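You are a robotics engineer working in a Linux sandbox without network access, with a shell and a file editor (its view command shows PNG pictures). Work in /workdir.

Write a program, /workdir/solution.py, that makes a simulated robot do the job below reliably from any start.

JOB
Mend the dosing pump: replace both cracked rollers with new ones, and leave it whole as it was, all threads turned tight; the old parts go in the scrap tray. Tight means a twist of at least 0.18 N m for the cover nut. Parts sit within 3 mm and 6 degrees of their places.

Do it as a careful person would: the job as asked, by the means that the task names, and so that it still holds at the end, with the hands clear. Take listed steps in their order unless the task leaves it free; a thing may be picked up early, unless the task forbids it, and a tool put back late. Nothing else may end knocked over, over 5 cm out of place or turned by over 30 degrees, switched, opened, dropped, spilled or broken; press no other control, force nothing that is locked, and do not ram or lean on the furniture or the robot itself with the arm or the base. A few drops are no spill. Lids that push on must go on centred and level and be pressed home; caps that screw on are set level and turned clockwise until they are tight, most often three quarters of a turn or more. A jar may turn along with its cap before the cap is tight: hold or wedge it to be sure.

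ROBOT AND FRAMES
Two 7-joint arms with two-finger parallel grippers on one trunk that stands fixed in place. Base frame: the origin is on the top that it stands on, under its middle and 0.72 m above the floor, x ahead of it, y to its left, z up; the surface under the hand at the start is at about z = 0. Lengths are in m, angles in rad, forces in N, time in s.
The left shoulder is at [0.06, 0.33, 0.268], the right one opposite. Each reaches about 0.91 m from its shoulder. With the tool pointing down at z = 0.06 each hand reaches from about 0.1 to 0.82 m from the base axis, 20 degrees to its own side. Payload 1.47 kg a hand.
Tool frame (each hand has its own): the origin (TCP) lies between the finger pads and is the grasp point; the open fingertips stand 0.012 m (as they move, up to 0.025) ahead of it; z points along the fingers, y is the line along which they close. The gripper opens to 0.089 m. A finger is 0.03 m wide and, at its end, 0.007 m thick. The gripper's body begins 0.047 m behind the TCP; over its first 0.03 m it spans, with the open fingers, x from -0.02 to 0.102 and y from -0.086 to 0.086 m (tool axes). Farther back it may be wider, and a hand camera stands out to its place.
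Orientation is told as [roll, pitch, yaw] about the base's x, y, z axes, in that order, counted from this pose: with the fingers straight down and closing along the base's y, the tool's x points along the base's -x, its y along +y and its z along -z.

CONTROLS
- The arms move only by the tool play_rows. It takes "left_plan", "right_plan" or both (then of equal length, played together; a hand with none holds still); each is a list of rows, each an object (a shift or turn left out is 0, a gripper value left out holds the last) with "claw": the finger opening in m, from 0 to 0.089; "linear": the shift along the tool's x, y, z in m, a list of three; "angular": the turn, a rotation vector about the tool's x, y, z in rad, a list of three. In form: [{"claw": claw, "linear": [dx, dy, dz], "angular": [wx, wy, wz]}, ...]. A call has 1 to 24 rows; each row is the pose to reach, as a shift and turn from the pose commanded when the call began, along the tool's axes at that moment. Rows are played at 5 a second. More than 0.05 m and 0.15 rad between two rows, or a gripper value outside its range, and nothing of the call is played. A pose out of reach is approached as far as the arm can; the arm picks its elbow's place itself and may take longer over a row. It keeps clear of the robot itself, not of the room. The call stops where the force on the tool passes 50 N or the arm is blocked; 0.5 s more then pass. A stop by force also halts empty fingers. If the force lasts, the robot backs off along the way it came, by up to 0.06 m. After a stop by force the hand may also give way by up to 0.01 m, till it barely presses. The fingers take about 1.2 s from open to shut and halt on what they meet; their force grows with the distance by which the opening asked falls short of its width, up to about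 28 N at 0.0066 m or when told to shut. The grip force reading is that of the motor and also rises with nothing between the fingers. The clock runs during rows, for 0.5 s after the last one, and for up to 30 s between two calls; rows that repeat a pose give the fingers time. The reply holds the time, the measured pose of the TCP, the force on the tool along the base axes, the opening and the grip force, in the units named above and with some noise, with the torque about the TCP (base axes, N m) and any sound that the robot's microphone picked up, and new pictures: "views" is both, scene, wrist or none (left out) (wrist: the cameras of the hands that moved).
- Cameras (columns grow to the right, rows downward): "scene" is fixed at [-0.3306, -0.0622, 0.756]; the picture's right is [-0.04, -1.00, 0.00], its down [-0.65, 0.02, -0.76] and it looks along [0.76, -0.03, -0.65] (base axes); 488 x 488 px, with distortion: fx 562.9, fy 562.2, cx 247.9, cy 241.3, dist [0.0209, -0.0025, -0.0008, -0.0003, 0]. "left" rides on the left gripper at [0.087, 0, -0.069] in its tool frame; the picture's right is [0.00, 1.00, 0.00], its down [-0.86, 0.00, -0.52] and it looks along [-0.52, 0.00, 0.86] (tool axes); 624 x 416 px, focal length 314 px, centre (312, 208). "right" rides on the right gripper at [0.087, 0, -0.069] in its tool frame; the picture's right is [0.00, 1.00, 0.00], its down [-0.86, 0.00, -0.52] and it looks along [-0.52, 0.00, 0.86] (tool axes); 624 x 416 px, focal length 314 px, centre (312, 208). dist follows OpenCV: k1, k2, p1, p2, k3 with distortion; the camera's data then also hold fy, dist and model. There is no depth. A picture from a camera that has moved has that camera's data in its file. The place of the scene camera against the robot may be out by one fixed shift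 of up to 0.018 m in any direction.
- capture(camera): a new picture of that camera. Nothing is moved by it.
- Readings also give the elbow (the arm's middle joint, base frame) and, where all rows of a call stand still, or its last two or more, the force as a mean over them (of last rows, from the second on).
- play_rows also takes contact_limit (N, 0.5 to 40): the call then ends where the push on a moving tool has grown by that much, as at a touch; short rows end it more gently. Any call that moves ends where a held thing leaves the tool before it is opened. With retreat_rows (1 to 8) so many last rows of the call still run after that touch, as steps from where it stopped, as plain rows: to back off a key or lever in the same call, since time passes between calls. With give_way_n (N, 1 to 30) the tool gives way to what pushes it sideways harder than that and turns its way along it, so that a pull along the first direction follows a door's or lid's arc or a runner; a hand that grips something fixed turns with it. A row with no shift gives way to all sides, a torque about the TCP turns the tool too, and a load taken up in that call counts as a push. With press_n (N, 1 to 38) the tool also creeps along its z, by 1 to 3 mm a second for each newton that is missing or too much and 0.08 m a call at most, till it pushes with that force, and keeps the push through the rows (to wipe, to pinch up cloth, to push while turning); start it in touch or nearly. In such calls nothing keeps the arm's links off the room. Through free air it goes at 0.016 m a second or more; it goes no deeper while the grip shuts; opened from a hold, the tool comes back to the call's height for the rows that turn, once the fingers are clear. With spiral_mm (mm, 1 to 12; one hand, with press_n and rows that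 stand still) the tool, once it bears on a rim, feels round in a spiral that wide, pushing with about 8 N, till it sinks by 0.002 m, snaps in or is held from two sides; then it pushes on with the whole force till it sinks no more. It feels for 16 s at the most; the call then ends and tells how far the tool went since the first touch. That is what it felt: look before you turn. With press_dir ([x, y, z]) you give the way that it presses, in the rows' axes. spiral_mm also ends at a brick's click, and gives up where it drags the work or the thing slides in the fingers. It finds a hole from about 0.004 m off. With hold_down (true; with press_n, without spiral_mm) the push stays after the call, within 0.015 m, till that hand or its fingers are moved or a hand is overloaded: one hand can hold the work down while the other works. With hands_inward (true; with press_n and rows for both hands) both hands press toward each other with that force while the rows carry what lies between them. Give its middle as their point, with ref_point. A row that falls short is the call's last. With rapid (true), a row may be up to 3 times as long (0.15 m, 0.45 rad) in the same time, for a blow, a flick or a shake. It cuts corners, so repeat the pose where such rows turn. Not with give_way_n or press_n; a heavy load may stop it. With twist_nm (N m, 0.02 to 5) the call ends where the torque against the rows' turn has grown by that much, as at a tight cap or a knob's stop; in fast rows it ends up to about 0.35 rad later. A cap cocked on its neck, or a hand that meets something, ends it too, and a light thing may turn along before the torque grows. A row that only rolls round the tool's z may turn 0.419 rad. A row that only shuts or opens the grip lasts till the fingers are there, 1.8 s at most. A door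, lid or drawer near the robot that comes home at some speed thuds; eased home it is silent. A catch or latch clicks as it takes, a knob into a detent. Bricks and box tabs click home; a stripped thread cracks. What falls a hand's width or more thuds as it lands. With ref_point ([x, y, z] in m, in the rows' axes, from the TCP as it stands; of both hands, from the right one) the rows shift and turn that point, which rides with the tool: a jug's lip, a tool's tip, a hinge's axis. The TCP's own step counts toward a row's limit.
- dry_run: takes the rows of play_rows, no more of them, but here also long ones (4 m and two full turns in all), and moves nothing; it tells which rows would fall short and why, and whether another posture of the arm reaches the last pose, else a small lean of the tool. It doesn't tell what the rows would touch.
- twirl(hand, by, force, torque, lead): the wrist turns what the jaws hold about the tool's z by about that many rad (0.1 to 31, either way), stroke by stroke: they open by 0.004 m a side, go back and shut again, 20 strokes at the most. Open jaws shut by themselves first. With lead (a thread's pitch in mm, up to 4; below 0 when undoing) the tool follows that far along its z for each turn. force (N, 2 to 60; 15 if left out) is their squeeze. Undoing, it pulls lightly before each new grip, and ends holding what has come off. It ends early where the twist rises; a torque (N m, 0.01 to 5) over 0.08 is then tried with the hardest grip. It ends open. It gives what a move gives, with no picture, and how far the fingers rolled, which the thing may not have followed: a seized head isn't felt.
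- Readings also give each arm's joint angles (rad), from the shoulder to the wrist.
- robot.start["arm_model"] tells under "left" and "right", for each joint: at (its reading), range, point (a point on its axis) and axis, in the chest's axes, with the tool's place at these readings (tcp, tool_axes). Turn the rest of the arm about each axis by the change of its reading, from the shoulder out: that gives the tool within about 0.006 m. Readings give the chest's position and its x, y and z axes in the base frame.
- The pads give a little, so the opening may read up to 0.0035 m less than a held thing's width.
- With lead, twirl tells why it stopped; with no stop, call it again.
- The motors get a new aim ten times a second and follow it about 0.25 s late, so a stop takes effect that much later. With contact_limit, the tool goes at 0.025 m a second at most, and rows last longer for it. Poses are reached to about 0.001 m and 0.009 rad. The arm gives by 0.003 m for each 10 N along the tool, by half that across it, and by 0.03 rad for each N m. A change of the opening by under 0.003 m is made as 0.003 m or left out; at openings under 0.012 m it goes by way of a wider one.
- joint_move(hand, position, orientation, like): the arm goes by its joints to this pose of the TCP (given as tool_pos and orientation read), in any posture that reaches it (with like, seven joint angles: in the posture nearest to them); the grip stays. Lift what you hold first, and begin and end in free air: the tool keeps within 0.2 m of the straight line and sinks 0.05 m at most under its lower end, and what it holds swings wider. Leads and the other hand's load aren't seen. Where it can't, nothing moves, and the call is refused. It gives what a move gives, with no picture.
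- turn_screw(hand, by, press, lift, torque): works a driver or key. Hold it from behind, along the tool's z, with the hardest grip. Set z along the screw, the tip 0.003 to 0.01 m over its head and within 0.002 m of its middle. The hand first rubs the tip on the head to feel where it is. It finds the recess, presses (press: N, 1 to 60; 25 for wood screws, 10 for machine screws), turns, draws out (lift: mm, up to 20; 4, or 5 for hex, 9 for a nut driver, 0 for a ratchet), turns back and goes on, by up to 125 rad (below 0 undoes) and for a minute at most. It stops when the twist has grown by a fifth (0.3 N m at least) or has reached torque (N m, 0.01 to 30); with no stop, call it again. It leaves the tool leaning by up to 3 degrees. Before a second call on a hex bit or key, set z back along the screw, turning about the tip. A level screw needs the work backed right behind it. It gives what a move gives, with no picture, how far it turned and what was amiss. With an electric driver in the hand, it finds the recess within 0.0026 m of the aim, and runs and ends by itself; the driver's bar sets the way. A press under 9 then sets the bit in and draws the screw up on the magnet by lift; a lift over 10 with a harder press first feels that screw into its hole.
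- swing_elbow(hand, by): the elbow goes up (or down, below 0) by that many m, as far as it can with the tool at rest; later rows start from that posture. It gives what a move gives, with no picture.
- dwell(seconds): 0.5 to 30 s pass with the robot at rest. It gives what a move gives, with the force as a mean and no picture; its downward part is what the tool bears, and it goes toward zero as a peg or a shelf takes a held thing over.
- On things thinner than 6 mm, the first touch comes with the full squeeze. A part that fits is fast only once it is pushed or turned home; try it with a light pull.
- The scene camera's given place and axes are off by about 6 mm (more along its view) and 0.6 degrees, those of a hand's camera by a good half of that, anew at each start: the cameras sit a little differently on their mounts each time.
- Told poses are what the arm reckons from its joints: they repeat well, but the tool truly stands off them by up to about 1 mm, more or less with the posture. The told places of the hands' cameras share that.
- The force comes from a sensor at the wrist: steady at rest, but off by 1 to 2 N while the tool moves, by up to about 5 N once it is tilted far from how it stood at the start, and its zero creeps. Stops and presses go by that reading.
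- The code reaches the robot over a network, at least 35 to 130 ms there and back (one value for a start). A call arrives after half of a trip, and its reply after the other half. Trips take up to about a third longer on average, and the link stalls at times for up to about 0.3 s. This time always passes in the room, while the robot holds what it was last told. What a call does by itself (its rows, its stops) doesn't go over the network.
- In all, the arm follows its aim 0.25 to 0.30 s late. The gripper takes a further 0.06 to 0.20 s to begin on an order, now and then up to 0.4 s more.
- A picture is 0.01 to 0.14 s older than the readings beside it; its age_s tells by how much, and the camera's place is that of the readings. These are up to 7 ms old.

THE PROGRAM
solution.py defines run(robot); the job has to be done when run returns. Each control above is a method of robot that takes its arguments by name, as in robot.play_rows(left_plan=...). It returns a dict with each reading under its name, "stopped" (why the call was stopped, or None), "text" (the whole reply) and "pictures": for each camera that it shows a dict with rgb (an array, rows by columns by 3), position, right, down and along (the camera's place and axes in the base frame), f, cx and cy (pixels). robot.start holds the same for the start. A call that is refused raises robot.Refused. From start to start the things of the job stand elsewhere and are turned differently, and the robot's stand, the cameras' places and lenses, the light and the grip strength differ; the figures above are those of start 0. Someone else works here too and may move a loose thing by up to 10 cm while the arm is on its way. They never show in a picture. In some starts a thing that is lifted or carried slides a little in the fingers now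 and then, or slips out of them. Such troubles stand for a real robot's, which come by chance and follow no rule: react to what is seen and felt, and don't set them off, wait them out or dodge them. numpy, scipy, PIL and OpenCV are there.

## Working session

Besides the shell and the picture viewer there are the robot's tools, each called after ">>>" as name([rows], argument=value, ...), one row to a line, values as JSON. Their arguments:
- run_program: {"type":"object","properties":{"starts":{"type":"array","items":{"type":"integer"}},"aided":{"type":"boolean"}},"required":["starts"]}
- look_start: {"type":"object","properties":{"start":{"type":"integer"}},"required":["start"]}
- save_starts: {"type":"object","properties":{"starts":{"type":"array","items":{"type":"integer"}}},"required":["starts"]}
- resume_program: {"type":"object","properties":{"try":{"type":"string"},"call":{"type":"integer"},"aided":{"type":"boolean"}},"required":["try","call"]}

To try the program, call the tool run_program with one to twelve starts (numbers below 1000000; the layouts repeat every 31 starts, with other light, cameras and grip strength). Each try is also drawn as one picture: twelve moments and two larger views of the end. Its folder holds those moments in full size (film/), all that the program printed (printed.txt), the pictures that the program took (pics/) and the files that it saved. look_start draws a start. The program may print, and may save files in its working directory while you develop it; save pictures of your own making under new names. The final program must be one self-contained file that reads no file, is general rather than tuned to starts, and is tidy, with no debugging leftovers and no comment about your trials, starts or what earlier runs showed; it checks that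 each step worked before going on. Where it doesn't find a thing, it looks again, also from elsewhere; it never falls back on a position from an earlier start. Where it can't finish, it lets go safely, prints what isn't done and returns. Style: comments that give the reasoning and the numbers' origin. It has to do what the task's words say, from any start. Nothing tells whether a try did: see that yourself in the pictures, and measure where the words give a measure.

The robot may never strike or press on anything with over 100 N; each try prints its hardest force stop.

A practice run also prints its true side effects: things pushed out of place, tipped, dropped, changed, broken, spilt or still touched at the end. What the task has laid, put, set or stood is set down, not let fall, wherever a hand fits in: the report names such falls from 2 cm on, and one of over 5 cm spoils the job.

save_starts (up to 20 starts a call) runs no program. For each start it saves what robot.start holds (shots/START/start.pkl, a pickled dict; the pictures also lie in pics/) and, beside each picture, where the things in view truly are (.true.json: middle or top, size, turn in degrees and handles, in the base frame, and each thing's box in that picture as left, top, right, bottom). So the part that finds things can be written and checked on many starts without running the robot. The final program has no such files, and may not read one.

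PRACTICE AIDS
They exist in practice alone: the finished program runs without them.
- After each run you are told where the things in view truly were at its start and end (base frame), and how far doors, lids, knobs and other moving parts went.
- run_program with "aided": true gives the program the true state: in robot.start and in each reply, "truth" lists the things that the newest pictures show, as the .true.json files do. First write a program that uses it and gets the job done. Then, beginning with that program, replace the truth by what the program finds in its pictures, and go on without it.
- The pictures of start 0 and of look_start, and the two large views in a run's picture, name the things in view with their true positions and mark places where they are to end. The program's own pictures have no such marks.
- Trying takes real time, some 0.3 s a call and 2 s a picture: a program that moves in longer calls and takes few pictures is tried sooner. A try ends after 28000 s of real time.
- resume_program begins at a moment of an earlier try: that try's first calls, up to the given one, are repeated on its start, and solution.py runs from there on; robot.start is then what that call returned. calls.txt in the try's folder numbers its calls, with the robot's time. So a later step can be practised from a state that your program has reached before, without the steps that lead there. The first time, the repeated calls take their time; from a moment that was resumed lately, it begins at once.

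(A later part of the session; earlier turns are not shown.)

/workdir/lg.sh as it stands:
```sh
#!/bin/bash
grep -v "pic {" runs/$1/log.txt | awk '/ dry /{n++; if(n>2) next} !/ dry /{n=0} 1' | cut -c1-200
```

>>> run_program(starts=[218,256,228,260,307,308,309,310,311,312], aided=true)

```text
start 218: the program ran to its end; ended at 1031 s after 587 calls; force stops 0; side effects: none; picture: runs/045_start218/film.png
truly, at the start (base frame, m): pump tube middle [0.16, -0.1, 0.063], turned -90.0 degrees; roller middle [0.003, -0.145, 0.012], turned -178.0 degrees; roller middle [0.285, -0.092, 0.015], turned 172.0 degrees; rotor bar middle [0.172, -0.1, 0.082], turned -90.0 degrees; pump cover middle [0.162, -0.1, 0.088], turned -90.0 degrees; cover nut middle [0.162, -0.038, 0.118], turned -90.0 degrees; cover nut middle [0.162, -0.162, 0.118], turned -90.0 degrees; scrap top [0.087, 0.162, 0.007], turned -54.0 degrees; leaflet middle [0.502, 0.056, 0.133], turned -94.0 degrees; scrap screen middle [0.248, -0.392, 0.017], turned 1.0 degrees; scrap screen middle [0.25, -0.553, 0.017], turned -1.0 degrees
truly, at the end (base frame, m): pump tube middle [0.16, -0.1, 0.063], turned -90.0 degrees; roller middle [0.172, -0.079, 0.065], turned 132.0 degrees; roller middle [0.172, -0.12, 0.065], turned 110.0 degrees; rotor bar middle [0.172, -0.1, 0.082], turned 90.0 degrees; pump cover middle [0.162, -0.099, 0.088], turned -90.0 degrees; rotor cap middle [0.172, -0.1, 0.094], turned -80.0 degrees; cover nut middle [0.162, -0.038, 0.118], turned 70.0 degrees; cover nut middle [0.162, -0.162, 0.118], turned -30.0 degrees; cracked roller middle [0.09, 0.125, 0.019], turned -60.0 degrees; cracked roller middle [0.126, 0.153, 0.019], turned 150.0 degrees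; scrap top [0.087, 0.162, 0.007], turned -54.0 degrees; scrap screen middle [0.248, -0.392, 0.017], turned 1.0 degrees; scrap screen middle [0.25, -0.553, 0.017], turned -1.0 degrees; leaflet middle [0.459, -0.82, 0.133], turned -90.0 degrees; scrap tray middle [0.087, 0.162, 0.018], turned -54.0 degrees
Trying again: the nut slipped out of the fingers
Trying again: the rotor bar slipped out of the fingers
Trying again: the left arm cannot get to [0.054 0.136 0.028]
The pump is mended.
calls 587 dry 118 robot 1031 s wall 746 s elbow (0.231, 'left', 263)

start 256: the program ran to its end; ended at 847 s after 544 calls; force stops 0; side effects: none; picture: runs/045_start256/film.png
truly, at the start (base frame, m): pump tube middle [0.26, -0.15, 0.063], turned -90.0 degrees; roller middle [0.153, -0.254, 0.012], turned 38.0 degrees; roller middle [0.237, 0.023, 0.015], turned -152.0 degrees; rotor bar middle [0.272, -0.15, 0.082], turned -90.0 degrees; pump cover middle [0.262, -0.15, 0.088], turned -90.0 degrees; rotor cap middle [0.272, -0.15, 0.094], turned -90.0 degrees; cover nut middle [0.262, -0.088, 0.118], turned -90.0 degrees; cover nut middle [0.262, -0.212, 0.118], turned -90.0 degrees; cracked roller middle [0.272, -0.129, 0.065], turned -90.0 degrees; cracked roller middle [0.272, -0.171, 0.065], turned -90.0 degrees; scrap top [0.255, 0.24, 0.007], turned -90.0 degrees; leaflet middle [0.607, -0.031, 0.133], turned -88.0 degrees; scrap screen middle [0.348, -0.442, 0.017], turned 1.0 degrees; scrap tray middle [0.255, 0.24, 0.018], turned -90.0 degrees
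truly, at the end (base frame, m): pump tube middle [0.26, -0.15, 0.063], turned -90.0 degrees; roller middle [0.272, -0.13, 0.065], turned 30.0 degrees; roller middle [0.272, -0.17, 0.065], turned 167.0 degrees; rotor bar middle [0.272, -0.15, 0.082], turned -90.0 degrees; pump cover middle [0.36, 0.554, 0.063], turned -8.0 degrees; rotor cap middle [0.272, -0.15, 0.094], turned -99.0 degrees; cover nut middle [0.195, 0.076, 0.012], turned -154.0 degrees; cover nut middle [0.395, -0.194, 0.012], turned 133.0 degrees; cracked roller middle [0.277, 0.24, 0.019], turned -57.0 degrees; cracked roller middle [0.278, 0.21, 0.019], turned -90.0 degrees; scrap top [0.255, 0.24, 0.007], turned -90.0 degrees; scrap screen middle [0.35, -0.603, 0.017], turned -1.0 degrees; scrap screen middle [0.348, -0.442, 0.017], turned 1.0 degrees; rinse arm middle [0.257, -0.565, 0.014], turned -90.0 degrees; wash arm middle [0.193, -0.56, 0.016], turned -90.0 degrees
Trying again: the rotor cap slipped out of the fingers
Trying again: the cracked roller slipped out of the fingers
Trying again: the new roller slipped out of the fingers
Trying again: the rotor bar slipped out of the fingers
Trying again: the cover slipped out of the fingers
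Trying again: the cover is not to be seen
Trying again: the cover is not to be seen
Trying again: the cover is not to be seen
Stopped: the cover is not to be seen
Not done: fit cover, fit nut, fit nut
calls 544 dry 137 robot 847 s wall 628 s elbow (0.443, 'left', 484)

start 228: the program ran to its end; ended at 811 s after 382 calls; force stops 0; side effects: none; picture: runs/045_start228/film.png
truly, at the start (base frame, m): pump tube middle [0.26, -0.25, 0.063], turned -90.0 degrees; roller middle [0.333, -0.108, 0.015], turned 141.0 degrees; roller middle [0.377, -0.197, 0.015], turned -63.0 degrees; rotor bar middle [0.272, -0.25, 0.082], turned -90.0 degrees; pump cover middle [0.262, -0.25, 0.088], turned -90.0 degrees; rotor cap middle [0.272, -0.25, 0.094], turned -90.0 degrees; cover nut middle [0.262, -0.188, 0.118], turned -90.0 degrees; cover nut middle [0.262, -0.312, 0.118], turned -90.0 degrees; cracked roller middle [0.272, -0.229, 0.065], turned -90.0 degrees; cracked roller middle [0.272, -0.271, 0.065], turned -90.0 degrees; scrap top [0.162, -0.064, 0.007], turned 90.0 degrees; leaflet middle [0.544, -0.031, 0.133], turned -87.0 degrees; scrap screen middle [0.348, -0.542, 0.017], turned 1.0 degrees
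truly, at the end (base frame, m): pump tube middle [0.26, -0.25, 0.063], turned -90.0 degrees; roller middle [0.272, -0.27, 0.065], turned -130.0 degrees; roller middle [0.272, -0.229, 0.065], turned -163.0 degrees; rotor bar middle [0.192, -0.147, 0.013], turned 148.0 degrees; pump cover middle [0.285, 0.129, 0.04], turned -60.0 degrees; rotor cap middle [0.316, -0.001, 0.01], turned -80.0 degrees; cover nut middle [0.289, -0.066, 0.012], turned 150.0 degrees; cover nut middle [0.374, -0.026, 0.012], turned 168.0 degrees; cracked roller middle [0.162, -0.07, 0.019], turned -91.0 degrees; cracked roller middle [0.163, -0.043, 0.019], turned -91.0 degrees; scrap top [0.163, -0.064, 0.007], turned 89.0 degrees; scrap tray middle [0.163, -0.064, 0.018], turned 89.0 degrees; scrap screen middle [0.348, -0.542, 0.017], turned 1.0 degrees; scrap screen middle [0.35, -0.703, 0.017], turned -1.0 degrees; rinse arm middle [0.257, -0.665, 0.014], turned -90.0 degrees; wash arm middle [0.193, -0.66, 0.016], turned -90.0 degrees
Trying again: the rotor bar slipped out of the fingers
Trying again: the fingers cannot get at the rotor bar
Trying again: something is in the way of the fingers at the rotor bar
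Trying again: something is in the way of the fingers at the rotor bar
Stopped: the rotor bar is not to be seen
Not done: fit rotor bar, fit rotor cap, fit cover, fit nut, fit nut
calls 382 dry 79 robot 810 s wall 1013 s elbow (0.4069, 'left', 72)

start 260: the program ran to its end; ended at 702 s after 418 calls; force stops 0; side effects: none; picture: runs/045_start260/film.png
truly, at the start (base frame, m): pump tube middle [0.21, -0.2, 0.063], turned -90.0 degrees; roller middle [0.358, -0.171, 0.015], turned 77.0 degrees; roller middle [0.101, -0.142, 0.012], turned 112.0 degrees; rotor bar middle [0.222, -0.2, 0.082], turned -90.0 degrees; pump cover middle [0.212, -0.2, 0.088], turned -90.0 degrees; rotor cap middle [0.222, -0.2, 0.094], turned -90.0 degrees; cover nut middle [0.212, -0.138, 0.118], turned -90.0 degrees; cover nut middle [0.212, -0.262, 0.118], turned -90.0 degrees; cracked roller middle [0.222, -0.179, 0.065], turned -90.0 degrees; scrap top [0.146, 0.055, 0.007], turned 86.0 degrees; leaflet middle [0.536, -0.01, 0.133], turned -90.0 degrees; scrap screen middle [0.298, -0.492, 0.017], turned 1.0 degrees; scrap screen middle [0.3, -0.653, 0.017], turned -1.0 degrees; scrap tray middle [0.146, 0.055, 0.018], turned 86.0 degrees
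truly, at the end (base frame, m): pump tube middle [0.21, -0.2, 0.063], turned -90.0 degrees; roller middle [0.222, -0.221, 0.065], turned 38.0 degrees; roller middle [0.222, -0.18, 0.065], turned -149.0 degrees; rotor bar middle [0.222, -0.2, 0.082], turned -90.0 degrees; pump cover middle [0.212, -0.201, 0.088], turned -90.0 degrees; rotor cap middle [0.222, -0.2, 0.094], turned -92.0 degrees; cover nut middle [0.212, -0.138, 0.118], turned 58.0 degrees; cover nut middle [0.212, -0.262, 0.118], turned -5.0 degrees; cracked roller middle [0.147, 0.055, 0.019], turned -90.0 degrees; cracked roller middle [0.148, 0.084, 0.019], turned -90.0 degrees; scrap top [0.146, 0.055, 0.007], turned 86.0 degrees; scrap screen middle [0.298, -0.492, 0.017], turned 1.0 degrees; scrap screen middle [0.3, -0.653, 0.017], turned -1.0 degrees; scrap tray middle [0.146, 0.055, 0.018], turned 86.0 degrees; rinse arm middle [0.207, -0.615, 0.014], turned -90.0 degrees
Trying again: the rotor cap slipped out of the fingers
The pump is mended.
calls 418 dry 50 robot 702 s wall 421 s elbow (0.46, 'left', 102)

start 307: the program ran to its end; ended at 1006 s after 538 calls; force stops 0; side effects: none; picture: runs/045_start307/film.png
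truly, at the start (base frame, m): pump tube middle [0.26, -0.15, 0.063], turned -90.0 degrees; roller middle [0.204, -0.023, 0.015], turned -42.0 degrees; roller middle [0.246, 0.004, 0.015], turned -95.0 degrees; rotor bar middle [0.272, -0.15, 0.082], turned -90.0 degrees; pump cover middle [0.262, -0.15, 0.088], turned -90.0 degrees; rotor cap middle [0.272, -0.15, 0.094], turned -90.0 degrees; cover nut middle [0.262, -0.088, 0.118], turned -90.0 degrees; cover nut middle [0.262, -0.212, 0.118], turned -90.0 degrees; cracked roller middle [0.272, -0.171, 0.065], turned -90.0 degrees; scrap top [0.255, 0.24, 0.007], turned -90.0 degrees; leaflet middle [0.603, 0.01, 0.133], turned -83.0 degrees; scrap screen middle [0.348, -0.442, 0.017], turned 1.0 degrees; scrap tray middle [0.255, 0.24, 0.018], turned -90.0 degrees; rinse arm middle [0.257, -0.565, 0.014], turned -90.0 degrees; scrap screen middle [0.35, -0.603, 0.017], turned -1.0 degrees; wash arm middle [0.193, -0.56, 0.016], turned -90.0 degrees
truly, at the end (base frame, m): pump tube middle [0.26, -0.15, 0.063], turned -90.0 degrees; roller middle [0.272, -0.129, 0.065], turned -20.0 degrees; roller middle [0.272, -0.17, 0.065], turned -15.0 degrees; rotor bar middle [0.272, -0.15, 0.082], turned -90.0 degrees; pump cover middle [0.262, -0.15, 0.088], turned -91.0 degrees; rotor cap middle [0.272, -0.15, 0.094], turned -90.0 degrees; cover nut middle [0.262, -0.088, 0.118], turned -128.0 degrees; cover nut middle [0.262, -0.212, 0.118], turned 87.0 degrees; cracked roller middle [0.277, 0.24, 0.016], turned 60.0 degrees; cracked roller middle [0.278, 0.209, 0.019], turned -90.0 degrees; scrap top [0.255, 0.24, 0.007], turned -90.0 degrees; scrap screen middle [0.348, -0.442, 0.017], turned 1.0 degrees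; scrap screen middle [0.35, -0.603, 0.017], turned -1.0 degrees; rinse arm middle [0.257, -0.565, 0.014], turned -90.0 degrees; wash arm middle [0.193, -0.56, 0.016], turned -90.0 degrees
Trying again: the cracked roller slipped out of the fingers
Trying again: the new roller slipped out of the fingers
The pump is mended.
calls 538 dry 87 robot 1006 s wall 736 s elbow (0.314, 'left', 264)

start 308: the program ran to its end; ended at 1470 s after 1300 calls; force stops 0; side effects: none; picture: runs/045_start308/film.png
truly, at the start (base frame, m): pump tube middle [0.16, -0.15, 0.063], turned -90.0 degrees; roller middle [0.011, 0.109, 0.012], turned -95.0 degrees; rotor bar middle [0.172, -0.15, 0.082], turned -90.0 degrees; pump cover middle [0.162, -0.15, 0.088], turned -90.0 degrees; cover nut middle [0.162, -0.088, 0.118], turned -90.0 degrees; cover nut middle [0.162, -0.212, 0.118], turned -90.0 degrees; scrap top [0.145, 0.169, 0.007], turned -52.0 degrees; leaflet middle [0.49, 0.017, 0.133], turned -97.0 degrees; scrap screen middle [0.248, -0.442, 0.017], turned 1.0 degrees; scrap screen middle [0.25, -0.603, 0.017], turned -1.0 degrees; rinse arm middle [0.157, -0.565, 0.014], turned -90.0 degrees
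truly, at the end (base frame, m): pump tube middle [0.16, -0.15, 0.063], turned -90.0 degrees; roller middle [0.361, -0.047, 0.012], turned -13.0 degrees; roller middle [0.011, 0.109, 0.012], turned -95.0 degrees; rotor bar middle [0.285, -0.026, 0.008], turned -91.0 degrees; pump cover middle [0.327, 0.436, 0.037], turned -1.0 degrees; cover nut middle [0.295, -0.222, 0.012], turned -65.0 degrees; cover nut middle [0.294, -0.151, 0.012], turned -77.0 degrees; scrap top [0.145, 0.169, 0.007], turned -52.0 degrees; scrap screen middle [0.248, -0.442, 0.017], turned 1.0 degrees; scrap tray middle [0.145, 0.169, 0.018], turned -52.0 degrees; wash arm middle [0.093, -0.56, 0.016], turned -90.0 degrees; scrap screen middle [0.25, -0.603, 0.017], turned -1.0 degrees; rinse arm middle [0.157, -0.565, 0.014], turned -90.0 degrees
Trying again: the nut slipped out of the fingers
Trying again: the new roller slipped out of the fingers
Trying again: the fingers cannot get at the new roller
Trying again: something is in the way of the fingers at the new roller
GUARD ABORT
calls 1301 dry 811 robot 1464 s wall 1559 s elbow (0.3758, 'left', 744)

start 309: the program ran to its end; ended at 1079 s after 582 calls; force stops 0; side effects: none; picture: runs/045_start309/film.png
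truly, at the start (base frame, m): pump tube middle [0.21, -0.2, 0.063], turned -90.0 degrees; roller middle [0.33, -0.123, 0.015], turned -36.0 degrees; roller middle [0.205, 0.024, 0.015], turned 162.0 degrees; rotor bar middle [0.222, -0.2, 0.082], turned -90.0 degrees; pump cover middle [0.212, -0.2, 0.088], turned -90.0 degrees; rotor cap middle [0.222, -0.2, 0.094], turned -90.0 degrees; cover nut middle [0.212, -0.138, 0.118], turned -90.0 degrees; cover nut middle [0.212, -0.262, 0.118], turned -90.0 degrees; cracked roller middle [0.222, -0.221, 0.065], turned -90.0 degrees; scrap top [0.131, 0.142, 0.007], turned -55.0 degrees; leaflet middle [0.559, -0.079, 0.133], turned -91.0 degrees; scrap screen middle [0.298, -0.492, 0.017], turned 1.0 degrees; rinse arm middle [0.207, -0.615, 0.014], turned -90.0 degrees; scrap screen middle [0.3, -0.653, 0.017], turned -1.0 degrees
truly, at the end (base frame, m): pump tube middle [0.21, -0.2, 0.063], turned -90.0 degrees; roller middle [0.222, -0.22, 0.065], turned -34.0 degrees; roller middle [0.222, -0.18, 0.065], turned 142.0 degrees; rotor bar middle [0.222, -0.2, 0.082], turned -90.0 degrees; pump cover middle [0.212, -0.2, 0.088], turned -91.0 degrees; rotor cap middle [0.222, -0.2, 0.094], turned -110.0 degrees; cover nut middle [0.212, -0.138, 0.118], turned -82.0 degrees; cover nut middle [0.212, -0.262, 0.118], turned 23.0 degrees; cracked roller middle [0.147, 0.116, 0.019], turned -45.0 degrees; cracked roller middle [0.111, 0.127, 0.019], turned -10.0 degrees; scrap top [0.131, 0.142, 0.007], turned -55.0 degrees; scrap screen middle [0.298, -0.492, 0.017], turned 1.0 degrees; scrap screen middle [0.3, -0.653, 0.017], turned -1.0 degrees; rinse arm middle [0.207, -0.615, 0.014], turned -90.0 degrees; leaflet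 middle [0.559, -0.079, 0.133], turned -91.0 degrees
Trying again: the nut slipped out of the fingers
Trying again: the cracked roller slipped out of the fingers
Trying again: the new roller slipped out of the fingers
Trying again: the new roller slipped out of the fingers
The pump is mended.
calls 582 dry 103 robot 1079 s wall 790 s elbow (0.414, 'left', 317)

start 310: the program ran to its end; ended at 1085 s after 594 calls; force stops 0; side effects: none; picture: runs/045_start310/film.png
truly, at the start (base frame, m): pump tube middle [0.361, -0.205, 0.063], turned -45.0 degrees; roller middle [0.182, -0.208, 0.012], turned -163.0 degrees; roller middle [0.219, -0.136, 0.015], turned -68.0 degrees; rotor bar middle [0.369, -0.197, 0.082], turned -45.0 degrees; pump cover middle [0.362, -0.204, 0.088], turned -45.0 degrees; rotor cap middle [0.369, -0.197, 0.094], turned -45.0 degrees; cover nut middle [0.318, -0.16, 0.118], turned -45.0 degrees; cover nut middle [0.406, -0.248, 0.118], turned -45.0 degrees; cracked roller middle [0.355, -0.182, 0.065], turned -45.0 degrees; cracked roller middle [0.384, -0.211, 0.065], turned -45.0 degrees; scrap top [0.245, -0.001, 0.007], turned 23.0 degrees; leaflet middle [0.49, 0.145, 0.133], turned -53.0 degrees; scrap tray middle [0.245, -0.001, 0.018], turned 23.0 degrees
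truly, at the end (base frame, m): pump tube middle [0.361, -0.205, 0.063], turned -45.0 degrees; roller middle [0.384, -0.211, 0.065], turned -148.0 degrees; roller middle [0.355, -0.182, 0.065], turned -54.0 degrees; rotor bar middle [0.369, -0.196, 0.082], turned -45.0 degrees; pump cover middle [0.361, -0.203, 0.088], turned -45.0 degrees; rotor cap middle [0.369, -0.197, 0.094], turned 74.0 degrees; cover nut middle [0.318, -0.16, 0.118], turned 121.0 degrees; cover nut middle [0.406, -0.248, 0.118], turned 172.0 degrees; cracked roller middle [0.243, -0.002, 0.019], turned -63.0 degrees; cracked roller middle [0.273, 0.01, 0.019], turned -150.0 degrees; scrap top [0.245, -0.001, 0.007], turned 23.0 degrees; scrap screen middle [0.629, -0.349, 0.017], turned 46.0 degrees; scrap tray middle [0.245, -0.001, 0.018], turned 23.0 degrees; leaflet middle [0.49, 0.145, 0.133], turned -53.0 degrees
Trying again: the nut slipped out of the fingers
Trying again: the nut slipped out of the fingers
Trying again: the rotor bar slipped out of the fingers
Trying again: the cover slipped out of the fingers
Trying again: the nut slipped out of the fingers
The pump is mended.
calls 594 dry 118 robot 1085 s wall 917 s elbow (0.391, 'left', 447)

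start 311: the program ran to its end; ended at 622 s after 356 calls; force stops 0; side effects: none; picture: runs/045_start311/film.png
truly, at the start (base frame, m): pump tube middle [0.16, -0.1, 0.063], turned -90.0 degrees; roller middle [0.003, -0.145, 0.012], turned -178.0 degrees; roller middle [0.285, -0.092, 0.015], turned 172.0 degrees; rotor bar middle [0.172, -0.1, 0.082], turned -90.0 degrees; pump cover middle [0.162, -0.1, 0.088], turned -90.0 degrees; cover nut middle [0.162, -0.038, 0.118], turned -90.0 degrees; cover nut middle [0.162, -0.162, 0.118], turned -90.0 degrees; scrap top [0.087, 0.162, 0.007], turned -54.0 degrees; leaflet middle [0.502, 0.056, 0.133], turned -94.0 degrees; scrap screen middle [0.248, -0.392, 0.017], turned 1.0 degrees; scrap screen middle [0.25, -0.553, 0.017], turned -1.0 degrees
truly, at the end (base frame, m): pump tube middle [0.16, -0.1, 0.063], turned -90.0 degrees; roller middle [0.003, -0.145, 0.012], turned -178.0 degrees; roller middle [0.285, -0.092, 0.015], turned 172.0 degrees; rotor bar middle [0.355, -0.211, 0.005], turned -90.0 degrees; pump cover middle [0.275, 0.089, 0.04], turned -105.0 degrees; rotor cap middle [0.305, -0.14, 0.01], turned -60.0 degrees; cover nut middle [0.29, -0.195, 0.012], turned 1.0 degrees; cover nut middle [0.145, 0.061, 0.012], turned -166.0 degrees; cracked roller middle [0.086, 0.123, 0.016], turned 120.0 degrees; cracked roller middle [0.24, -0.254, 0.012], turned 59.0 degrees; scrap top [0.087, 0.162, 0.007], turned -54.0 degrees; scrap screen middle [0.248, -0.392, 0.017], turned 1.0 degrees; rinse arm middle [0.157, -0.515, 0.014], turned -90.0 degrees; wash arm middle [0.093, -0.51, 0.016], turned -90.0 degrees; scrap screen middle [0.25, -0.553, 0.017], turned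 -1.0 degrees; leaflet middle [0.459, -0.82, 0.133], turned -90.0 degrees
Trying again: the cover slipped out of the fingers
Trying again: the cracked roller slipped out of the fingers
Trying again: the scrap tray is never where it was last seen
Trying again: the scrap tray is never where it was last seen
Trying again: the scrap tray is never where it was last seen
Trying again: the scrap tray is never where it was last seen
Stopped: the scrap tray is never where it was last seen
Not done: discard cracked roller, fit new roller, fit new roller, fit rotor bar, fit rotor cap, fit cover, fit nut, fit nut
calls 356 dry 81 robot 622 s wall 462 s elbow (0.363, 'left', 208)

start 312: the program ran to its end; ended at 1250 s after 1077 calls; force stops 0; side effects: none; picture: runs/045_start312/film.png
truly, at the start (base frame, m): pump tube middle [0.26, -0.15, 0.063], turned -90.0 degrees; roller middle [0.179, -0.009, 0.015], turned 63.0 degrees; roller middle [0.24, 0.106, 0.015], turned -109.0 degrees; rotor bar middle [0.272, -0.15, 0.082], turned -90.0 degrees; pump cover middle [0.262, -0.15, 0.088], turned -90.0 degrees; rotor cap middle [0.272, -0.15, 0.094], turned -90.0 degrees; cover nut middle [0.262, -0.088, 0.118], turned -90.0 degrees; cover nut middle [0.262, -0.212, 0.118], turned -90.0 degrees; cracked roller middle [0.272, -0.129, 0.065], turned -90.0 degrees; cracked roller middle [0.272, -0.171, 0.065], turned -90.0 degrees; scrap top [0.255, 0.24, 0.007], turned -90.0 degrees; leaflet middle [0.553, -0.011, 0.133], turned -87.0 degrees; scrap screen middle [0.348, -0.442, 0.017], turned 1.0 degrees; scrap tray middle [0.255, 0.24, 0.018], turned -90.0 degrees; rinse arm middle [0.257, -0.565, 0.014], turned -90.0 degrees; scrap screen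 middle [0.35, -0.603, 0.017], turned -1.0 degrees
truly, at the end (base frame, m): pump tube middle [0.26, -0.15, 0.063], turned -90.0 degrees; roller middle [0.272, -0.129, 0.065], turned -149.0 degrees; rotor bar middle [0.272, -0.15, 0.082], turned -90.0 degrees; pump cover middle [0.262, -0.15, 0.088], turned -90.0 degrees; rotor cap middle [0.272, -0.15, 0.094], turned -90.0 degrees; cover nut middle [0.262, -0.088, 0.118], turned -117.0 degrees; cover nut middle [0.22, 0.065, 0.012], turned -62.0 degrees; scrap tray middle [0.255, 0.24, 0.018], turned -90.0 degrees; leaflet middle [0.554, -0.011, 0.133], turned -87.0 degrees; scrap screen middle [0.35, -0.603, 0.017], turned -1.0 degrees; rinse arm middle [0.257, -0.565, 0.014], turned -90.0 degrees; wash arm middle [0.193, -0.56, 0.016], turned -90.0 degrees; scrap screen middle [0.348, -0.442, 0.017], turned 1.0 degrees
Trying again: the cover slipped out of the fingers
Trying again: the cracked roller slipped out of the fingers
Trying again: the new roller slipped out of the fingers
Trying again: the left arm has no way there
Trying again: the left arm has no way there
Trying again: the left arm has no way there
Trying again: the left arm has no way there
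Trying again: the left arm has no way there
Stopped: the left arm has no way there
Not done: fit nut
calls 1077 dry 561 robot 1250 s wall 989 s elbow (0.349, 'left', 416)
```

```bash
cd /workdir; ./lg.sh 045_start311 | awk -F'[][ ]' '$2>195 && $2<262' | cut -c1-200 | head -50
```

```text
[197 382s] scrap cracked roller
[197 382s]   ranked 42 of 180 1.1 s
[199 386s]   approach -> ([86.0, 124.0, 36.0], 120, 0.0, 0.0, 'room', [8.0, 40.0, 38.0], 'q', [1.6, -1.0, -0.1, 3.0, -0.1, 1.1, 0.5])
[200 386s]   seen scrap [-0.1, 2.4, 0.0] 0.75 err [-0.8, -1.0, -0.0] tilt 0 dyaw 0
[202 390s]    play_rows {'contact_limit': 3} stopped in row 10 (left hand): the force on the tool changed by as much as  [] p [85.4, 123.2, 35.2] F [-0.3, 1.2, 1.6] w 0.0239
[202 390s]   lower -> (15.2, 'F', [-0.3, 1.2, 1.6])
[205 393s]   seen shows [3.4, 5.8, 0.0] 0.12 err [-10.9, -6.0, -11.7] tilt 90 dyaw -0
[205 393s] search cracked roller
[209 401s]   approach -> ([235.0, 111.0, 300.0], 0, 0.45, 0.0, 'room', [40.0, 40.0, 40.0], 'q', [2.4, -1.3, -1.0, 2.2, -0.5, 1.9, -1.4])
[210 401s]   suspects -> [([84.0, 122.0, 13.0], (1.69))]
[210 401s]   ranked 59 of 108 0.5 s
[211 404s]    swing_elbow [1.803, -0.717, -0.859, 2.231, -0.117, 1.632, -1.997]
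[213 407s]   approach -> ([93.0, 114.0, 106.0], -40, 0, 0.0, 'room', [40.0, 40.0, 26.0], 'q', [1.8, -0.9, -0.5, 3.0, -0.5, 1.0, -2.1])
[214 407s]   ranked 27 of 44 0.2 s
[216 413s]   approach -> ([87.0, 104.0, 170.0], 100, 0, 0.0, 'room', [40.0, 40.0, 28.0], 'q', [1.3, -0.9, 0.1, 2.9, 0.1, 1.1, -0.0])
[217 413s]   ranked 11 of 16 0.1 s
[219 418s]   approach -> ([75.0, 114.0, 106.0], -140, 0, 0.0, 'room', [40.0, 40.0, 25.0], 'q', [0.9, -1.0, 0.7, 3.0, 0.7, 1.1, 1.7])
[220 418s]   examine -> (3, [86.0, 123.0, 15.0], 'tilt', 90, 'merit', (1.69), 'err [-0.0, 0.0, -11.5] tilt 90 dyaw -0')
[220 418s]   search -> ('astray', [86.0, 123.0, 14.0])
[220 418s] take_out cracked roller
[222 421s]    swing_elbow [1.3, -0.824, 0.255, 3.053, 0.239, 0.908, 2.023]
[222 421s]    swing_elbow {'hand': 'left', 'by': 0.15} None ['left hand out of reach, approached as far as the arm can: row 1'] p [75.5, 114.4, 106.8] F [0.5, 0.6, -0.1] w 0.0307
[224 427s]   approach -> ([172.0, -120.0, 90.0], 91, 0.0, 0.0, 'room', [-6.0, 40.0, 40.0], 'q', [1.5, 0.1, -0.1, 2.2, 0.0, 0.8, -0.2])
[225 429s]   lower -> (0.1, 'F', [0.2, 0.7, 0.1])
[226 431s]   close_on -> ([0.2, 0.0, 12.7], 'err [86.4, -243.2, 50.0] tilt 90 dyaw -29', 0.0179)
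[227 433s] scrap cracked roller
[227 433s]   ranked 29 of 180 0.9 s
[229 438s]   approach -> ([50.0, 134.0, 44.0], 30, 0.0, 0.0, 'room', [4.0, 40.0, 25.0], 'q', [1.7, -1.0, -0.1, 3.0, -0.1, 1.2, -0.9])
[230 438s]   seen scrap [7.0, 5.4, 0.0] 0.85 err [-0.8, -1.0, -0.0] tilt 0 dyaw 0
[232 441s]   approach -> ([259.0, 133.0, 300.0], 0, 0.45, 0.0, 'room', [40.0, 40.0, 40.0], 'q', [2.0, -1.0, -1.0, 2.2, -0.3, 1.7, -1.8])
[233 441s]   recognise -> (True, [86.1, 161.6, 33.0], 'err [-0.9, -0.4, -0.0] tilt 0 dyaw 0')
[233 441s]   ranked 29 of 180 1.0 s
[234 444s]    swing_elbow [1.037, -0.412, -0.387, 2.201, 0.133, 1.67, -2.447]
[234 444s]    swing_elbow {'hand': 'left', 'by': 0.15} None ['left hand out of reach, approached as far as the arm can: row 1'] p [258.3, 132.4, 299.8] F [0.3, 0.2, 0.1] w 0.0179
[236 448s]   approach -> ([50.0, 135.0, 44.0], 30, 0.0, 0.0, 'room', [4.0, 40.0, 26.0], 'q', [1.1, -1.2, 0.5, 3.0, 0.5, 1.3, -1.5])
[237 448s]   seen scrap [6.5, 4.9, 0.0] 0.85 err [-0.9, -0.4, -0.0] tilt 0 dyaw 0
[239 451s]   approach -> ([259.0, 133.0, 300.0], 0, 0.45, 0.0, 'room', [40.0, 40.0, 40.0], 'q', [1.1, -0.4, -0.4, 2.2, 0.1, 1.7, -2.4])
[240 451s]   recognise -> (True, [86.3, 161.6, 33.0], 'err [-0.7, -0.4, 0.0] tilt 0 dyaw 0')
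[240 451s]   ranked 29 of 180 0.9 s
[242 456s]   approach -> ([50.0, 135.0, 44.0], 30, 0.0, 0.0, 'room', [4.0, 40.0, 26.0], 'q', [1.1, -1.2, 0.5, 3.0, 0.5, 1.3, -1.4])
[243 456s]   seen scrap [6.4, 4.9, 0.0] 0.8 err [-0.7, -0.4, 0.0] tilt 0 dyaw 0
[245 460s]   approach -> ([259.0, 133.0, 300.0], 0, 0.45, 0.0, 'room', [40.0, 40.0, 40.0], 'q', [1.1, -0.4, -0.4, 2.2, 0.1, 1.7, -2.4])
[246 460s]   recognise -> (True, [86.2, 161.8, 33.0], 'err [-0.8, -0.2, 0.0] tilt 0 dyaw 0')
[246 460s]   ranked 29 of 180 0.9 s
[248 464s]   approach -> ([50.0, 135.0, 44.0], 30, 0.0, 0.0, 'room', [4.0, 40.0, 26.0], 'q', [1.1, -1.2, 0.5, 3.0, 0.5, 1.3, -1.4])
[249 464s]   seen scrap [6.8, 5.1, 0.0] 0.85 err [-0.8, -0.2, 0.0] tilt 0 dyaw 0
[251 468s]   approach -> ([259.0, 133.0, 300.0], 0, 0.45, 0.0, 'room', [40.0, 40.0, 40.0], 'q', [1.1, -0.4, -0.4, 2.2, 0.1, 1.7, -2.4])
[252 468s]   recognise -> (True, [86.2, 161.7, 33.0], 'err [-0.8, -0.3, 0.0] tilt 0 dyaw 0')
[252 468s]  FAIL scrap the scrap tray is never where it was last seen
[252 468s] scrap cracked roller
```

```bash
cd /workdir; ./lg.sh 045_start312 | grep -B26 -A12 -m1 "Trying again: the left arm has no way" | cut -c1-220
```

```text
[452 762s]   lower -> (3.0, 'F', [-0.1, -0.5, 1.3])
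[453 765s]    play_rows {'press_n': 12} None ['heard: snap'] p [272.3, -151.1, 114.5] F [-0.4, 0.1, 10.4] w 0.0182
[456 768s]   seen shows [0.4, -0.1, 0.0] 1.0 err [-0.0, -0.5, 0.0] tilt 0 dyaw 0
[456 768s] pick_up cover
[456 768s]   ranked 2 of 2 0.0 s
[457 769s]    swing_elbow [1.274, 0.831, -0.26, 1.059, -2.941, -1.271, 2.608]
[457 769s]    swing_elbow {'hand': 'left', 'by': 0.15} None ['left hand out of reach, approached as far as the arm can: row 1'] p [271.9, -150.3, 153.4] F [-0.1, -0.1, -0.1] w 0.0307
[460 776s]   approach -> ([326.0, 440.0, 86.0], -90, 0.0, 0.0, 'room', [40.0, 40.0, 40.0], 'q', [0.8, 1.2, -1.8, 2.5, -2.0, -1.5, 3.0])
[461 776s]   recognise -> (True, [326.3, 439.9, 74.0], 'err [0.3, -1.1, 0.0] tilt 0 dyaw -0')
[463 780s]   lower -> (-0.0, 'F', [0.0, -0.2, 0.2])
[464 780s]   seen shows [-0.0, -0.6, 0.0] 0.99 err [0.3, -1.1, 0.0] tilt 0 dyaw -0
[465 782s]   close_on -> ([0.5, 0.0, 12.1], 'err [0.3, -1.1, 0.0] tilt 0 dyaw -0', 0.0119)
[466 783s] put_in cover
[467 784s]    swing_elbow [0.826, 1.182, -1.77, 2.487, -1.963, -1.382, 3.044]
[467 784s]    swing_elbow {'hand': 'left', 'by': 0.15} None ['left hand out of reach, approached as far as the arm can: row 1'] p [326.2, 439.4, 106.1] F [-0.3, -0.2, -1.8] w 0.0119
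[468 784s]   dry 4 : row 3, 4 (row 3: joint 6, 7 at its end (1 is at the shoulder); short by 0.032 m and 0.0 rad; another posture of the arm reaches the last pose)
[470 789s]   dry 17 : row 1, 2, 3, 4, 5 (row 1: joint 6, 7 at its end (1 is at the shoulder); short by 0.033 m and 0.0 rad; another posture of the arm reaches the last pose)
[481 802s]    swing_elbow [1.651, 0.298, -0.841, 1.564, -2.913, -1.382, 1.426]
[481 802s]    swing_elbow {'hand': 'left', 'by': 0.15} None ['left hand out of reach, approached as far as the arm can: row 1'] p [270.0, 0.7, 300.3] F [-0.2, -0.2, -1.6] w 0.0119
[482 802s]   dry 18 : row 10, 11, 12, 13, 14, 15, 16, 17, 18 (row 10: joint 6, 7 at its end (1 is at the shoulder); short by 0.007 m and 0.087 rad; another posture of the arm reaches t
[483 802s]   dry 18 : row 10, 11, 12, 13, 14, 15, 16, 17, 18 (row 10: joint 6, 7 at its end (1 is at the shoulder); short by 0.007 m and 0.087 rad; another posture of the arm reaches t
[492 809s]    swing_elbow [1.396, 0.246, -0.494, 1.557, -3.023, -1.367, 3.025]
[492 809s]    swing_elbow {'hand': 'left', 'by': 0.15} None ['left hand out of reach, approached as far as the arm can: row 1'] p [270.4, -0.9, 300.6] F [-0.2, -0.1, -1.9] w 0.0119
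[493 809s]   dry 12 : row 5, 6, 7, 8, 9, 10, 11, 12 (row 5: joint 6, 7 at its end (1 is at the shoulder); short by 0.024 m and 0.157 rad; another posture of the arm reaches the last po
[494 809s]   dry 12 : row 5, 6, 7, 8, 9, 10, 11, 12 (row 5: joint 6, 7 at its end (1 is at the shoulder); short by 0.024 m and 0.157 rad; another posture of the arm reaches the last po
[499 809s]  FAIL put_in the left arm has no way there
Trying again: the left arm has no way there
[499 809s] lay_aside cover
[499 809s]   free_spots -> [([325.0, 440.0], 90), ([325.0, 440.0], 0), ([325.0, 440.0], 30)]
[499 809s]   ranked 199 of 202 0.9 s
[500 809s]   dry 19 : row 12, 13, 14, 15 (row 12: joint 6, 7 at its end (1 is at the shoulder); short by 0.024 m and 0.157 rad; another posture of the arm reaches the last pose)
[501 809s]   dry 18 : row 5, 6, 7, 8, 9, 10, 11, 12, 13, 14, 15 (row 5: joint 6, 7 at its end (1 is at the shoulder); short by 0.021 m and 0.244 rad; another posture of the arm reaches
[505 820s]   approach -> ([325.0, 439.0, 86.0], -90, 0.0, 0.0, 'room', [40.0, 40.0, 40.0], 'q', [0.8, 1.3, -1.8, 2.5, -1.9, -1.5, 3.0])
[506 822s]    play_rows {'contact_limit': 3} stopped in row 7 (left hand): the force on the tool changed by as much as w [] p [324.3, 440.2, 86.2] F [0.0, -0.1, -1.8] w 0.0119
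[506 822s]   lower -> (16.0, 'F', [0.0, -0.1, -1.8])
[508 825s] pick_up cover
[508 825s]   ranked 2 of 2 0.0 s
[510 827s]    swing_elbow [0.829, 1.203, -1.848, 2.464, -2.014, -1.449, 3.056]
[510 827s]    swing_elbow {'hand': 'left', 'by': 0.15} None ['left hand out of reach, approached as far as the arm can: row 1'] p [324.1, 439.5, 131.8] F [-0.2, -0.3, 0.4] w 0.0297
```

```bash
cd /workdir; ./lg.sh 045_start308 | grep -v "swing_elbow\|ranked" | awk -F'[][ ]' '$2>215 || $2==""' | cut -c1-190 | head -75; grep -h -B1 "joint_move" runs/04[345]*/log.txt | grep -c joint_move
```

```text
Trying again: the nut slipped out of the fingers
[216 407s]   approach -> ([172.0, -170.0, 90.0], 90, 0.0, 0.0, 'room', [-6.0, 40.0, 40.0], 'q', [1.0, 0.3, 0.4, 2.0, -0.1, 0.9, -0.1])
[217 409s]   lower -> (-1.1, 'F', [-0.2, -0.1, 0.0])
[218 410s]   close_on -> ([-0.4, -0.0, 11.0], 'err [28.9, -297.7, 46.0] tilt 0 dyaw -30', 0.018)
[219 413s] scrap cracked roller
[221 418s]   approach -> ([179.0, 156.0, 42.0], 120, 0.0, 0.0, 'room', [8.0, 40.0, 40.0], 'q', [0.8, -1.0, 0.2, 3.0, 0.1, 1.1, -0.2])
[222 418s]   seen scrap [-0.6, 3.2, 0.0] 0.73 err [-2.7, -3.1, 0.0] tilt 0 dyaw 0
[224 422s]    play_rows {'contact_limit': 3} stopped in row 9 (left hand): the force on the tool changed by as much as w [] p [178.2, 155.8, 42.5] F [-0.3, 0.1, 0.8] w 0.018
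[224 422s]   lower -> (16.4, 'F', [-0.3, 0.1, 0.8])
[227 424s]   seen shows [-1.0, 0.2, 0.0] 0.49 err [0.0, 0.2, 0.5] tilt 0 dyaw 0
[227 424s] pick_up new roller
[229 429s]   dry 11 : row 11 (row 11: the arm would meet the robot's body; short by 0.032 m and 0.0 rad; no clear posture reaches the last pose from here)
[230 429s]   dry 11 : row 11 (row 11: the arm would meet the robot's body; short by 0.032 m and 0.0 rad; no clear posture reaches the last pose from here)
[239 438s]   approach -> ([62.0, -59.0, 35.0], -180, -0.35, 0.0, 'room', [2.0, 8.0, 3.0], 'q', [0.8, 0.1, 0.6, 2.5, 0.5, 0.7, 1.0])
[240 438s]   recognise -> (True, [61.1, -55.9, 27.0], 'err [4.1, 0.1, 3.0] tilt 0 dyaw -90')
[243 445s]   approach -> ([63.0, -56.0, 38.0], -180, -0.35, 0.0, 'room', [2.0, 7.0, -0.0], 'q', [0.8, 0.1, 0.6, 2.5, 0.5, 0.8, 1.0])
[244 445s]   recognise -> (True, [61.0, -55.9, 27.0], 'err [4.0, 0.1, 3.0] tilt 0 dyaw -90')
[246 450s]   lower -> (-0.1, 'F', [-0.4, 0.1, -0.4])
[247 450s]   seen shows [1.9, 1.3, 0.0] 0.85 err [4.0, 0.1, 3.0] tilt 0 dyaw -90
[248 452s]   close_on -> ([1.9, -0.0, 10.7], 'err [4.0, 0.1, 3.0] tilt 0 dyaw -90', 0.018)
[249 453s] lay_aside new roller
[249 453s]   free_spots -> [([180.0, 30.0], 0), ([215.0, 40.0], 0), ([160.0, 0.0], 0)]
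[252 460s]   approach -> ([181.0, 31.0, 35.0], -140, -0.35, 0.0, 'room', [35.0, 40.0, 40.0], 'q', [-0.0, -0.3, 1.1, 2.8, 1.0, 0.7, 0.9])
[253 462s]    play_rows {'contact_limit': 3} stopped in row 6 (left hand): the force on the tool changed by as much as w [] p [185.4, 33.6, 41.0] F [0.0, 1.8, 4.2] w 0.018
[254 463s]    play_rows {'contact_limit': 5} stopped in row 2 (left hand): the force on the tool changed by as much as w [] p [185.1, 33.7, 41.0] F [0.1, 0.3, 1.0] w 0.018
[254 463s]   lower -> (22.5, 'F', [0.1, 0.3, 1.0])
[256 466s] pick_up new roller
[260 476s]   approach -> ([184.0, 33.0, 40.0], 110, 0.0, 0.0, 'room', [37.0, 40.0, 40.0], 'q', [0.9, -0.2, 0.3, 2.8, 0.1, 0.6, -0.1])
[261 476s]   recognise -> (True, [179.2, 30.8, 27.0], 'err [0.2, 0.8, -0.0] tilt 0 dyaw -90')
[263 479s]   lower -> (-0.0, 'F', [-0.1, 0.1, -0.2])
[264 479s]   seen shows [0.4, 0.7, 0.0] 0.93 err [0.2, 0.8, -0.0] tilt 0 dyaw -90
[265 481s]   close_on -> ([-0.3, 0.0, 12.6], 'err [0.2, 0.8, -0.0] tilt 0 dyaw -90', 0.0175)
[266 482s] put_in new roller
[268 482s]   TESTDROP new roller z 190.6
[269 487s]    play_rows {} test drop [] p [170.8, -129.6, 130.0] F [0.0, 0.1, -0.1] w 0.0
[269 487s]  FAIL put_in the new roller slipped out of the fingers
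Trying again: the new roller slipped out of the fingers
[269 487s] search new roller
[272 493s]   approach -> ([261.0, -130.0, 300.0], 0, 0.45, 0.0, 'room', [40.0, 40.0, 40.0], 'q', [0.8, 0.3, 0.3, 1.5, 0.3, 1.6, -2.2])
[273 493s]   suspects -> [([143.0, -216.0, 63.0], (0.96)), ([59.0, -265.0, 92.0], (0.94)), ([227.0, -151.0, 63.0], (0.9)), ([176.0, -225.0, 63.0], (0.84))]
[275 504s]   approach -> ([155.0, -216.0, 156.0], 0, 0, 0.0, 'room', [14.0, 40.0, 29.0], 'q', [1.1, 0.4, 0.3, 1.8, -0.1, 1.0, -1.7])
[277 504s]   dry 16 : row 5, 6, 7, 8, 9, 10, 11, 12, 13, 14, 15, 16 (row 5: the arm would meet the other arm; short by 0.001 m and 0.209 rad; no clear posture reaches the last pose fro
[278 504s]   dry 23 : row 5, 6, 7, 8, 9, 10, 11, 12, 13, 14, 15, 16, 17, 18, 19, 20 (row 5: the arm would meet the other arm; short by 0.001 m and 0.175 rad; another posture of the arm
[283 518s]   approach -> ([152.0, -201.0, 220.0], -120, 0, 0.0, 'room', [40.0, 40.0, 37.0], 'q', [1.2, 0.2, 0.2, 1.8, -0.1, 1.1, 2.5])
[285 518s]   dry 12 : row 9, 10, 11, 12 (row 9: the arm would meet the other arm; short by 0.003 m and 0.192 rad; no clear posture reaches the last pose from here; it does with the too
[286 518s]   dry 15 : row 9, 10, 11, 12, 13, 14, 15 (row 9: the arm would meet the other arm; short by 0.004 m and 0.297 rad; another posture of the arm reaches the last pose)
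[290 524s]   approach -> ([132.0, -212.0, 156.0], 160, 0, 0.0, 'room', [13.0, 40.0, 3.0], 'q', [1.1, 0.3, 0.3, 1.8, -0.1, 1.0, 1.2])
[291 524s]   examine -> (3, [129.0, -213.0, 47.0], 'tilt', 75, 'merit', (0.67), 'err [118.1, -322.5, 23.4] tilt 0 dyaw 25')
[293 530s]   approach -> ([99.0, -195.0, 141.0], 60, 0.9, 0.0, 'room', [21.0, 40.0, 40.0], 'q', [0.5, 0.2, 0.9, 2.3, 1.7, 0.4, -2.3])
[296 532s]   dry 12 : row 6, 7, 8, 9, 10, 11, 12 (row 6: joint 5, 7 at its end (1 is at the shoulder); short by 0.019 m and 0.209 rad; another posture of the arm reaches the last pose)
[297 532s]   dry 13 : row 6, 7, 8, 9, 10, 11, 12, 13 (row 6: the arm would meet the robot's body; short by 0.015 m and 0.175 rad; another posture of the arm reaches the last pose)
[324 541s]   dry 14 : row 8, 9, 10, 11, 12, 13, 14 (row 8: the arm would meet the robot's body; short by 0.011 m and 0.035 rad; another posture of the arm reaches the last pose)
[325 541s]   dry 14 : row 8, 9, 10, 11, 12, 13, 14 (row 8: the arm would meet the robot's body; short by 0.024 m and 0.07 rad; another posture of the arm reaches the last pose)
[347 541s]   examine -> (2, [63.0, -257.0, 103.0], 'tilt', 77, 'merit', (0.74), 'err [52.1, -365.9, 78.8] tilt 0 dyaw 25')
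[349 549s]   approach -> ([225.0, -139.0, 156.0], 100, 0, 0.0, 'room', [40.0, 40.0, 40.0], 'q', [0.4, 0.3, 0.9, 2.0, -0.2, 0.9, 0.0])
[353 555s]   approach -> ([215.0, -151.0, 156.0], -180, 0, 0.0, 'room', [40.0, 40.0, 40.0], 'q', [1.1, 0.2, 0.2, 2.0, -0.0, 0.9, 1.3])
[356 560s]   approach -> ([238.0, -147.0, 156.0], 20, 0, 0.0, 'room', [40.0, 40.0, 40.0], 'q', [0.8, 0.2, 0.4, 2.0, -0.1, 0.9, -1.5])
[357 560s]   examine -> (3, [228.0, -152.0, 50.0], 'tilt', 80, 'merit', (0.66), 'err [-132.9, -105.4, 26.4] tilt 180 dyaw -57')
[359 565s]   approach -> ([230.0, -130.0, 300.0], 0, 0.45, 0.0, 'room', [40.0, 40.0, 40.0], 'q', [0.6, 0.2, 0.4, 1.6, 0.3, 1.6, -2.1])
[360 565s]   suspects -> [([78.0, -271.0, 24.0], (1.06)), ([9.0, -49.0, 64.0], (0.93)), ([145.0, -215.0, 63.0], (0.92)), ([53.0, -264.0, 91.0], (0.91))]
[362 577s]   approach -> ([190.0, -271.0, 135.0], 0, 0.9, 0.0, 'room', [25.0, 40.0, 40.0], 'q', [0.9, 1.0, 0.4, 1.0, 0.5, 1.6, -2.1])
[365 581s]   approach -> ([97.0, -161.0, 135.0], 80, 0.9, 0.0, 'room', [33.0, 40.0, 24.0], 'q', [0.7, 0.0, 0.8, 2.4, 2.4, 0.3, -2.6])
[368 583s]   dry 12 : row 3, 4, 5, 6, 7, 8, 9, 10, 11, 12 (row 3: joint 5, 7 at its end (1 is at the shoulder); short by 0.006 m and 0.07 rad; another posture of the arm reaches the la
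[369 583s]   dry 11 : row 3, 4, 5, 6, 7, 8, 9, 10, 11 (row 3: joint 5, 7 at its end (1 is at the shoulder); short by 0.004 m and 0.052 rad; another posture of the arm reaches the last 
[393 592s]   dry 17 : row 9, 10, 11, 12, 13, 14, 15, 16, 17 (row 9: the arm would meet the other arm; short by 0.01 m and 0.035 rad; another posture of the arm reaches the last pose)
[394 592s]   dry 16 : row 8, 9, 10, 11, 12, 13, 14, 15, 16 (row 8: the arm would meet the robot's body; short by 0.012 m and 0.035 rad; another posture of the arm reaches the last pose
[413 592s]   examine -> (2, [73.0, -278.0, 1.0], 'tilt', 52, 'merit', (0.65), 'err [62.3, -387.0, -22.8] tilt 0 dyaw 25')
[416 605s]   approach -> ([70.0, -101.0, 113.0], -40, 0.9, 0.0, 'room', [14.0, 27.0, 40.0], 'q', [1.0, 0.6, 0.3, 1.7, 0.3, 1.6, -2.6])
[418 605s]   dry 15 : row 7, 8, 9, 10, 11, 12, 13, 14, 15 (row 7: the arm would meet the robot's body; short by 0.009 m and 0.279 rad; another posture of the arm reaches the last pose)
[419 605s]   dry 15 : row 7, 8, 9, 10, 11, 12, 13, 14, 15 (row 7: the arm would meet the robot's body; short by 0.005 m and 0.209 rad; another posture of the arm reaches the last pose)
[421 610s]   approach -> ([94.0, 23.0, 175.0], 40, 0.9, 0.0, 'room', [40.0, 40.0, 10.0], 'q', [0.8, -0.5, 0.1, 2.9, 1.1, 1.2, -2.2])
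[423 610s]   dry 18 : row 4, 6, 7, 8, 9, 10, 11, 12, 13, 14, 15, 16, 17, 18 (row 4: the arm would meet the robot's body; short by 0.004 m and 0.052 rad; another posture of the arm reac
[424 610s]   dry 19 : row 4, 6, 7, 8, 9, 10, 11, 12, 13, 14, 15, 16, 17, 18, 19 (row 4: the arm would meet the robot's body; short by 0.004 m and 0.052 rad; another posture of the arm 
[451 610s]   examine -> (2, [11.0, -51.0, 67.0], 'tilt', 84, 'merit', (0.61), 'err [-0.3, -160.2, 43.4] tilt 0 dyaw 25')
[453 619s]   approach -> ([90.0, -200.0, 184.0], 60, 0.9, 0.0, 'room', [40.0, 40.0, 38.0], 'q', [0.9, 0.0, 0.5, 2.4, 1.6, 0.5, -2.1])
49
```

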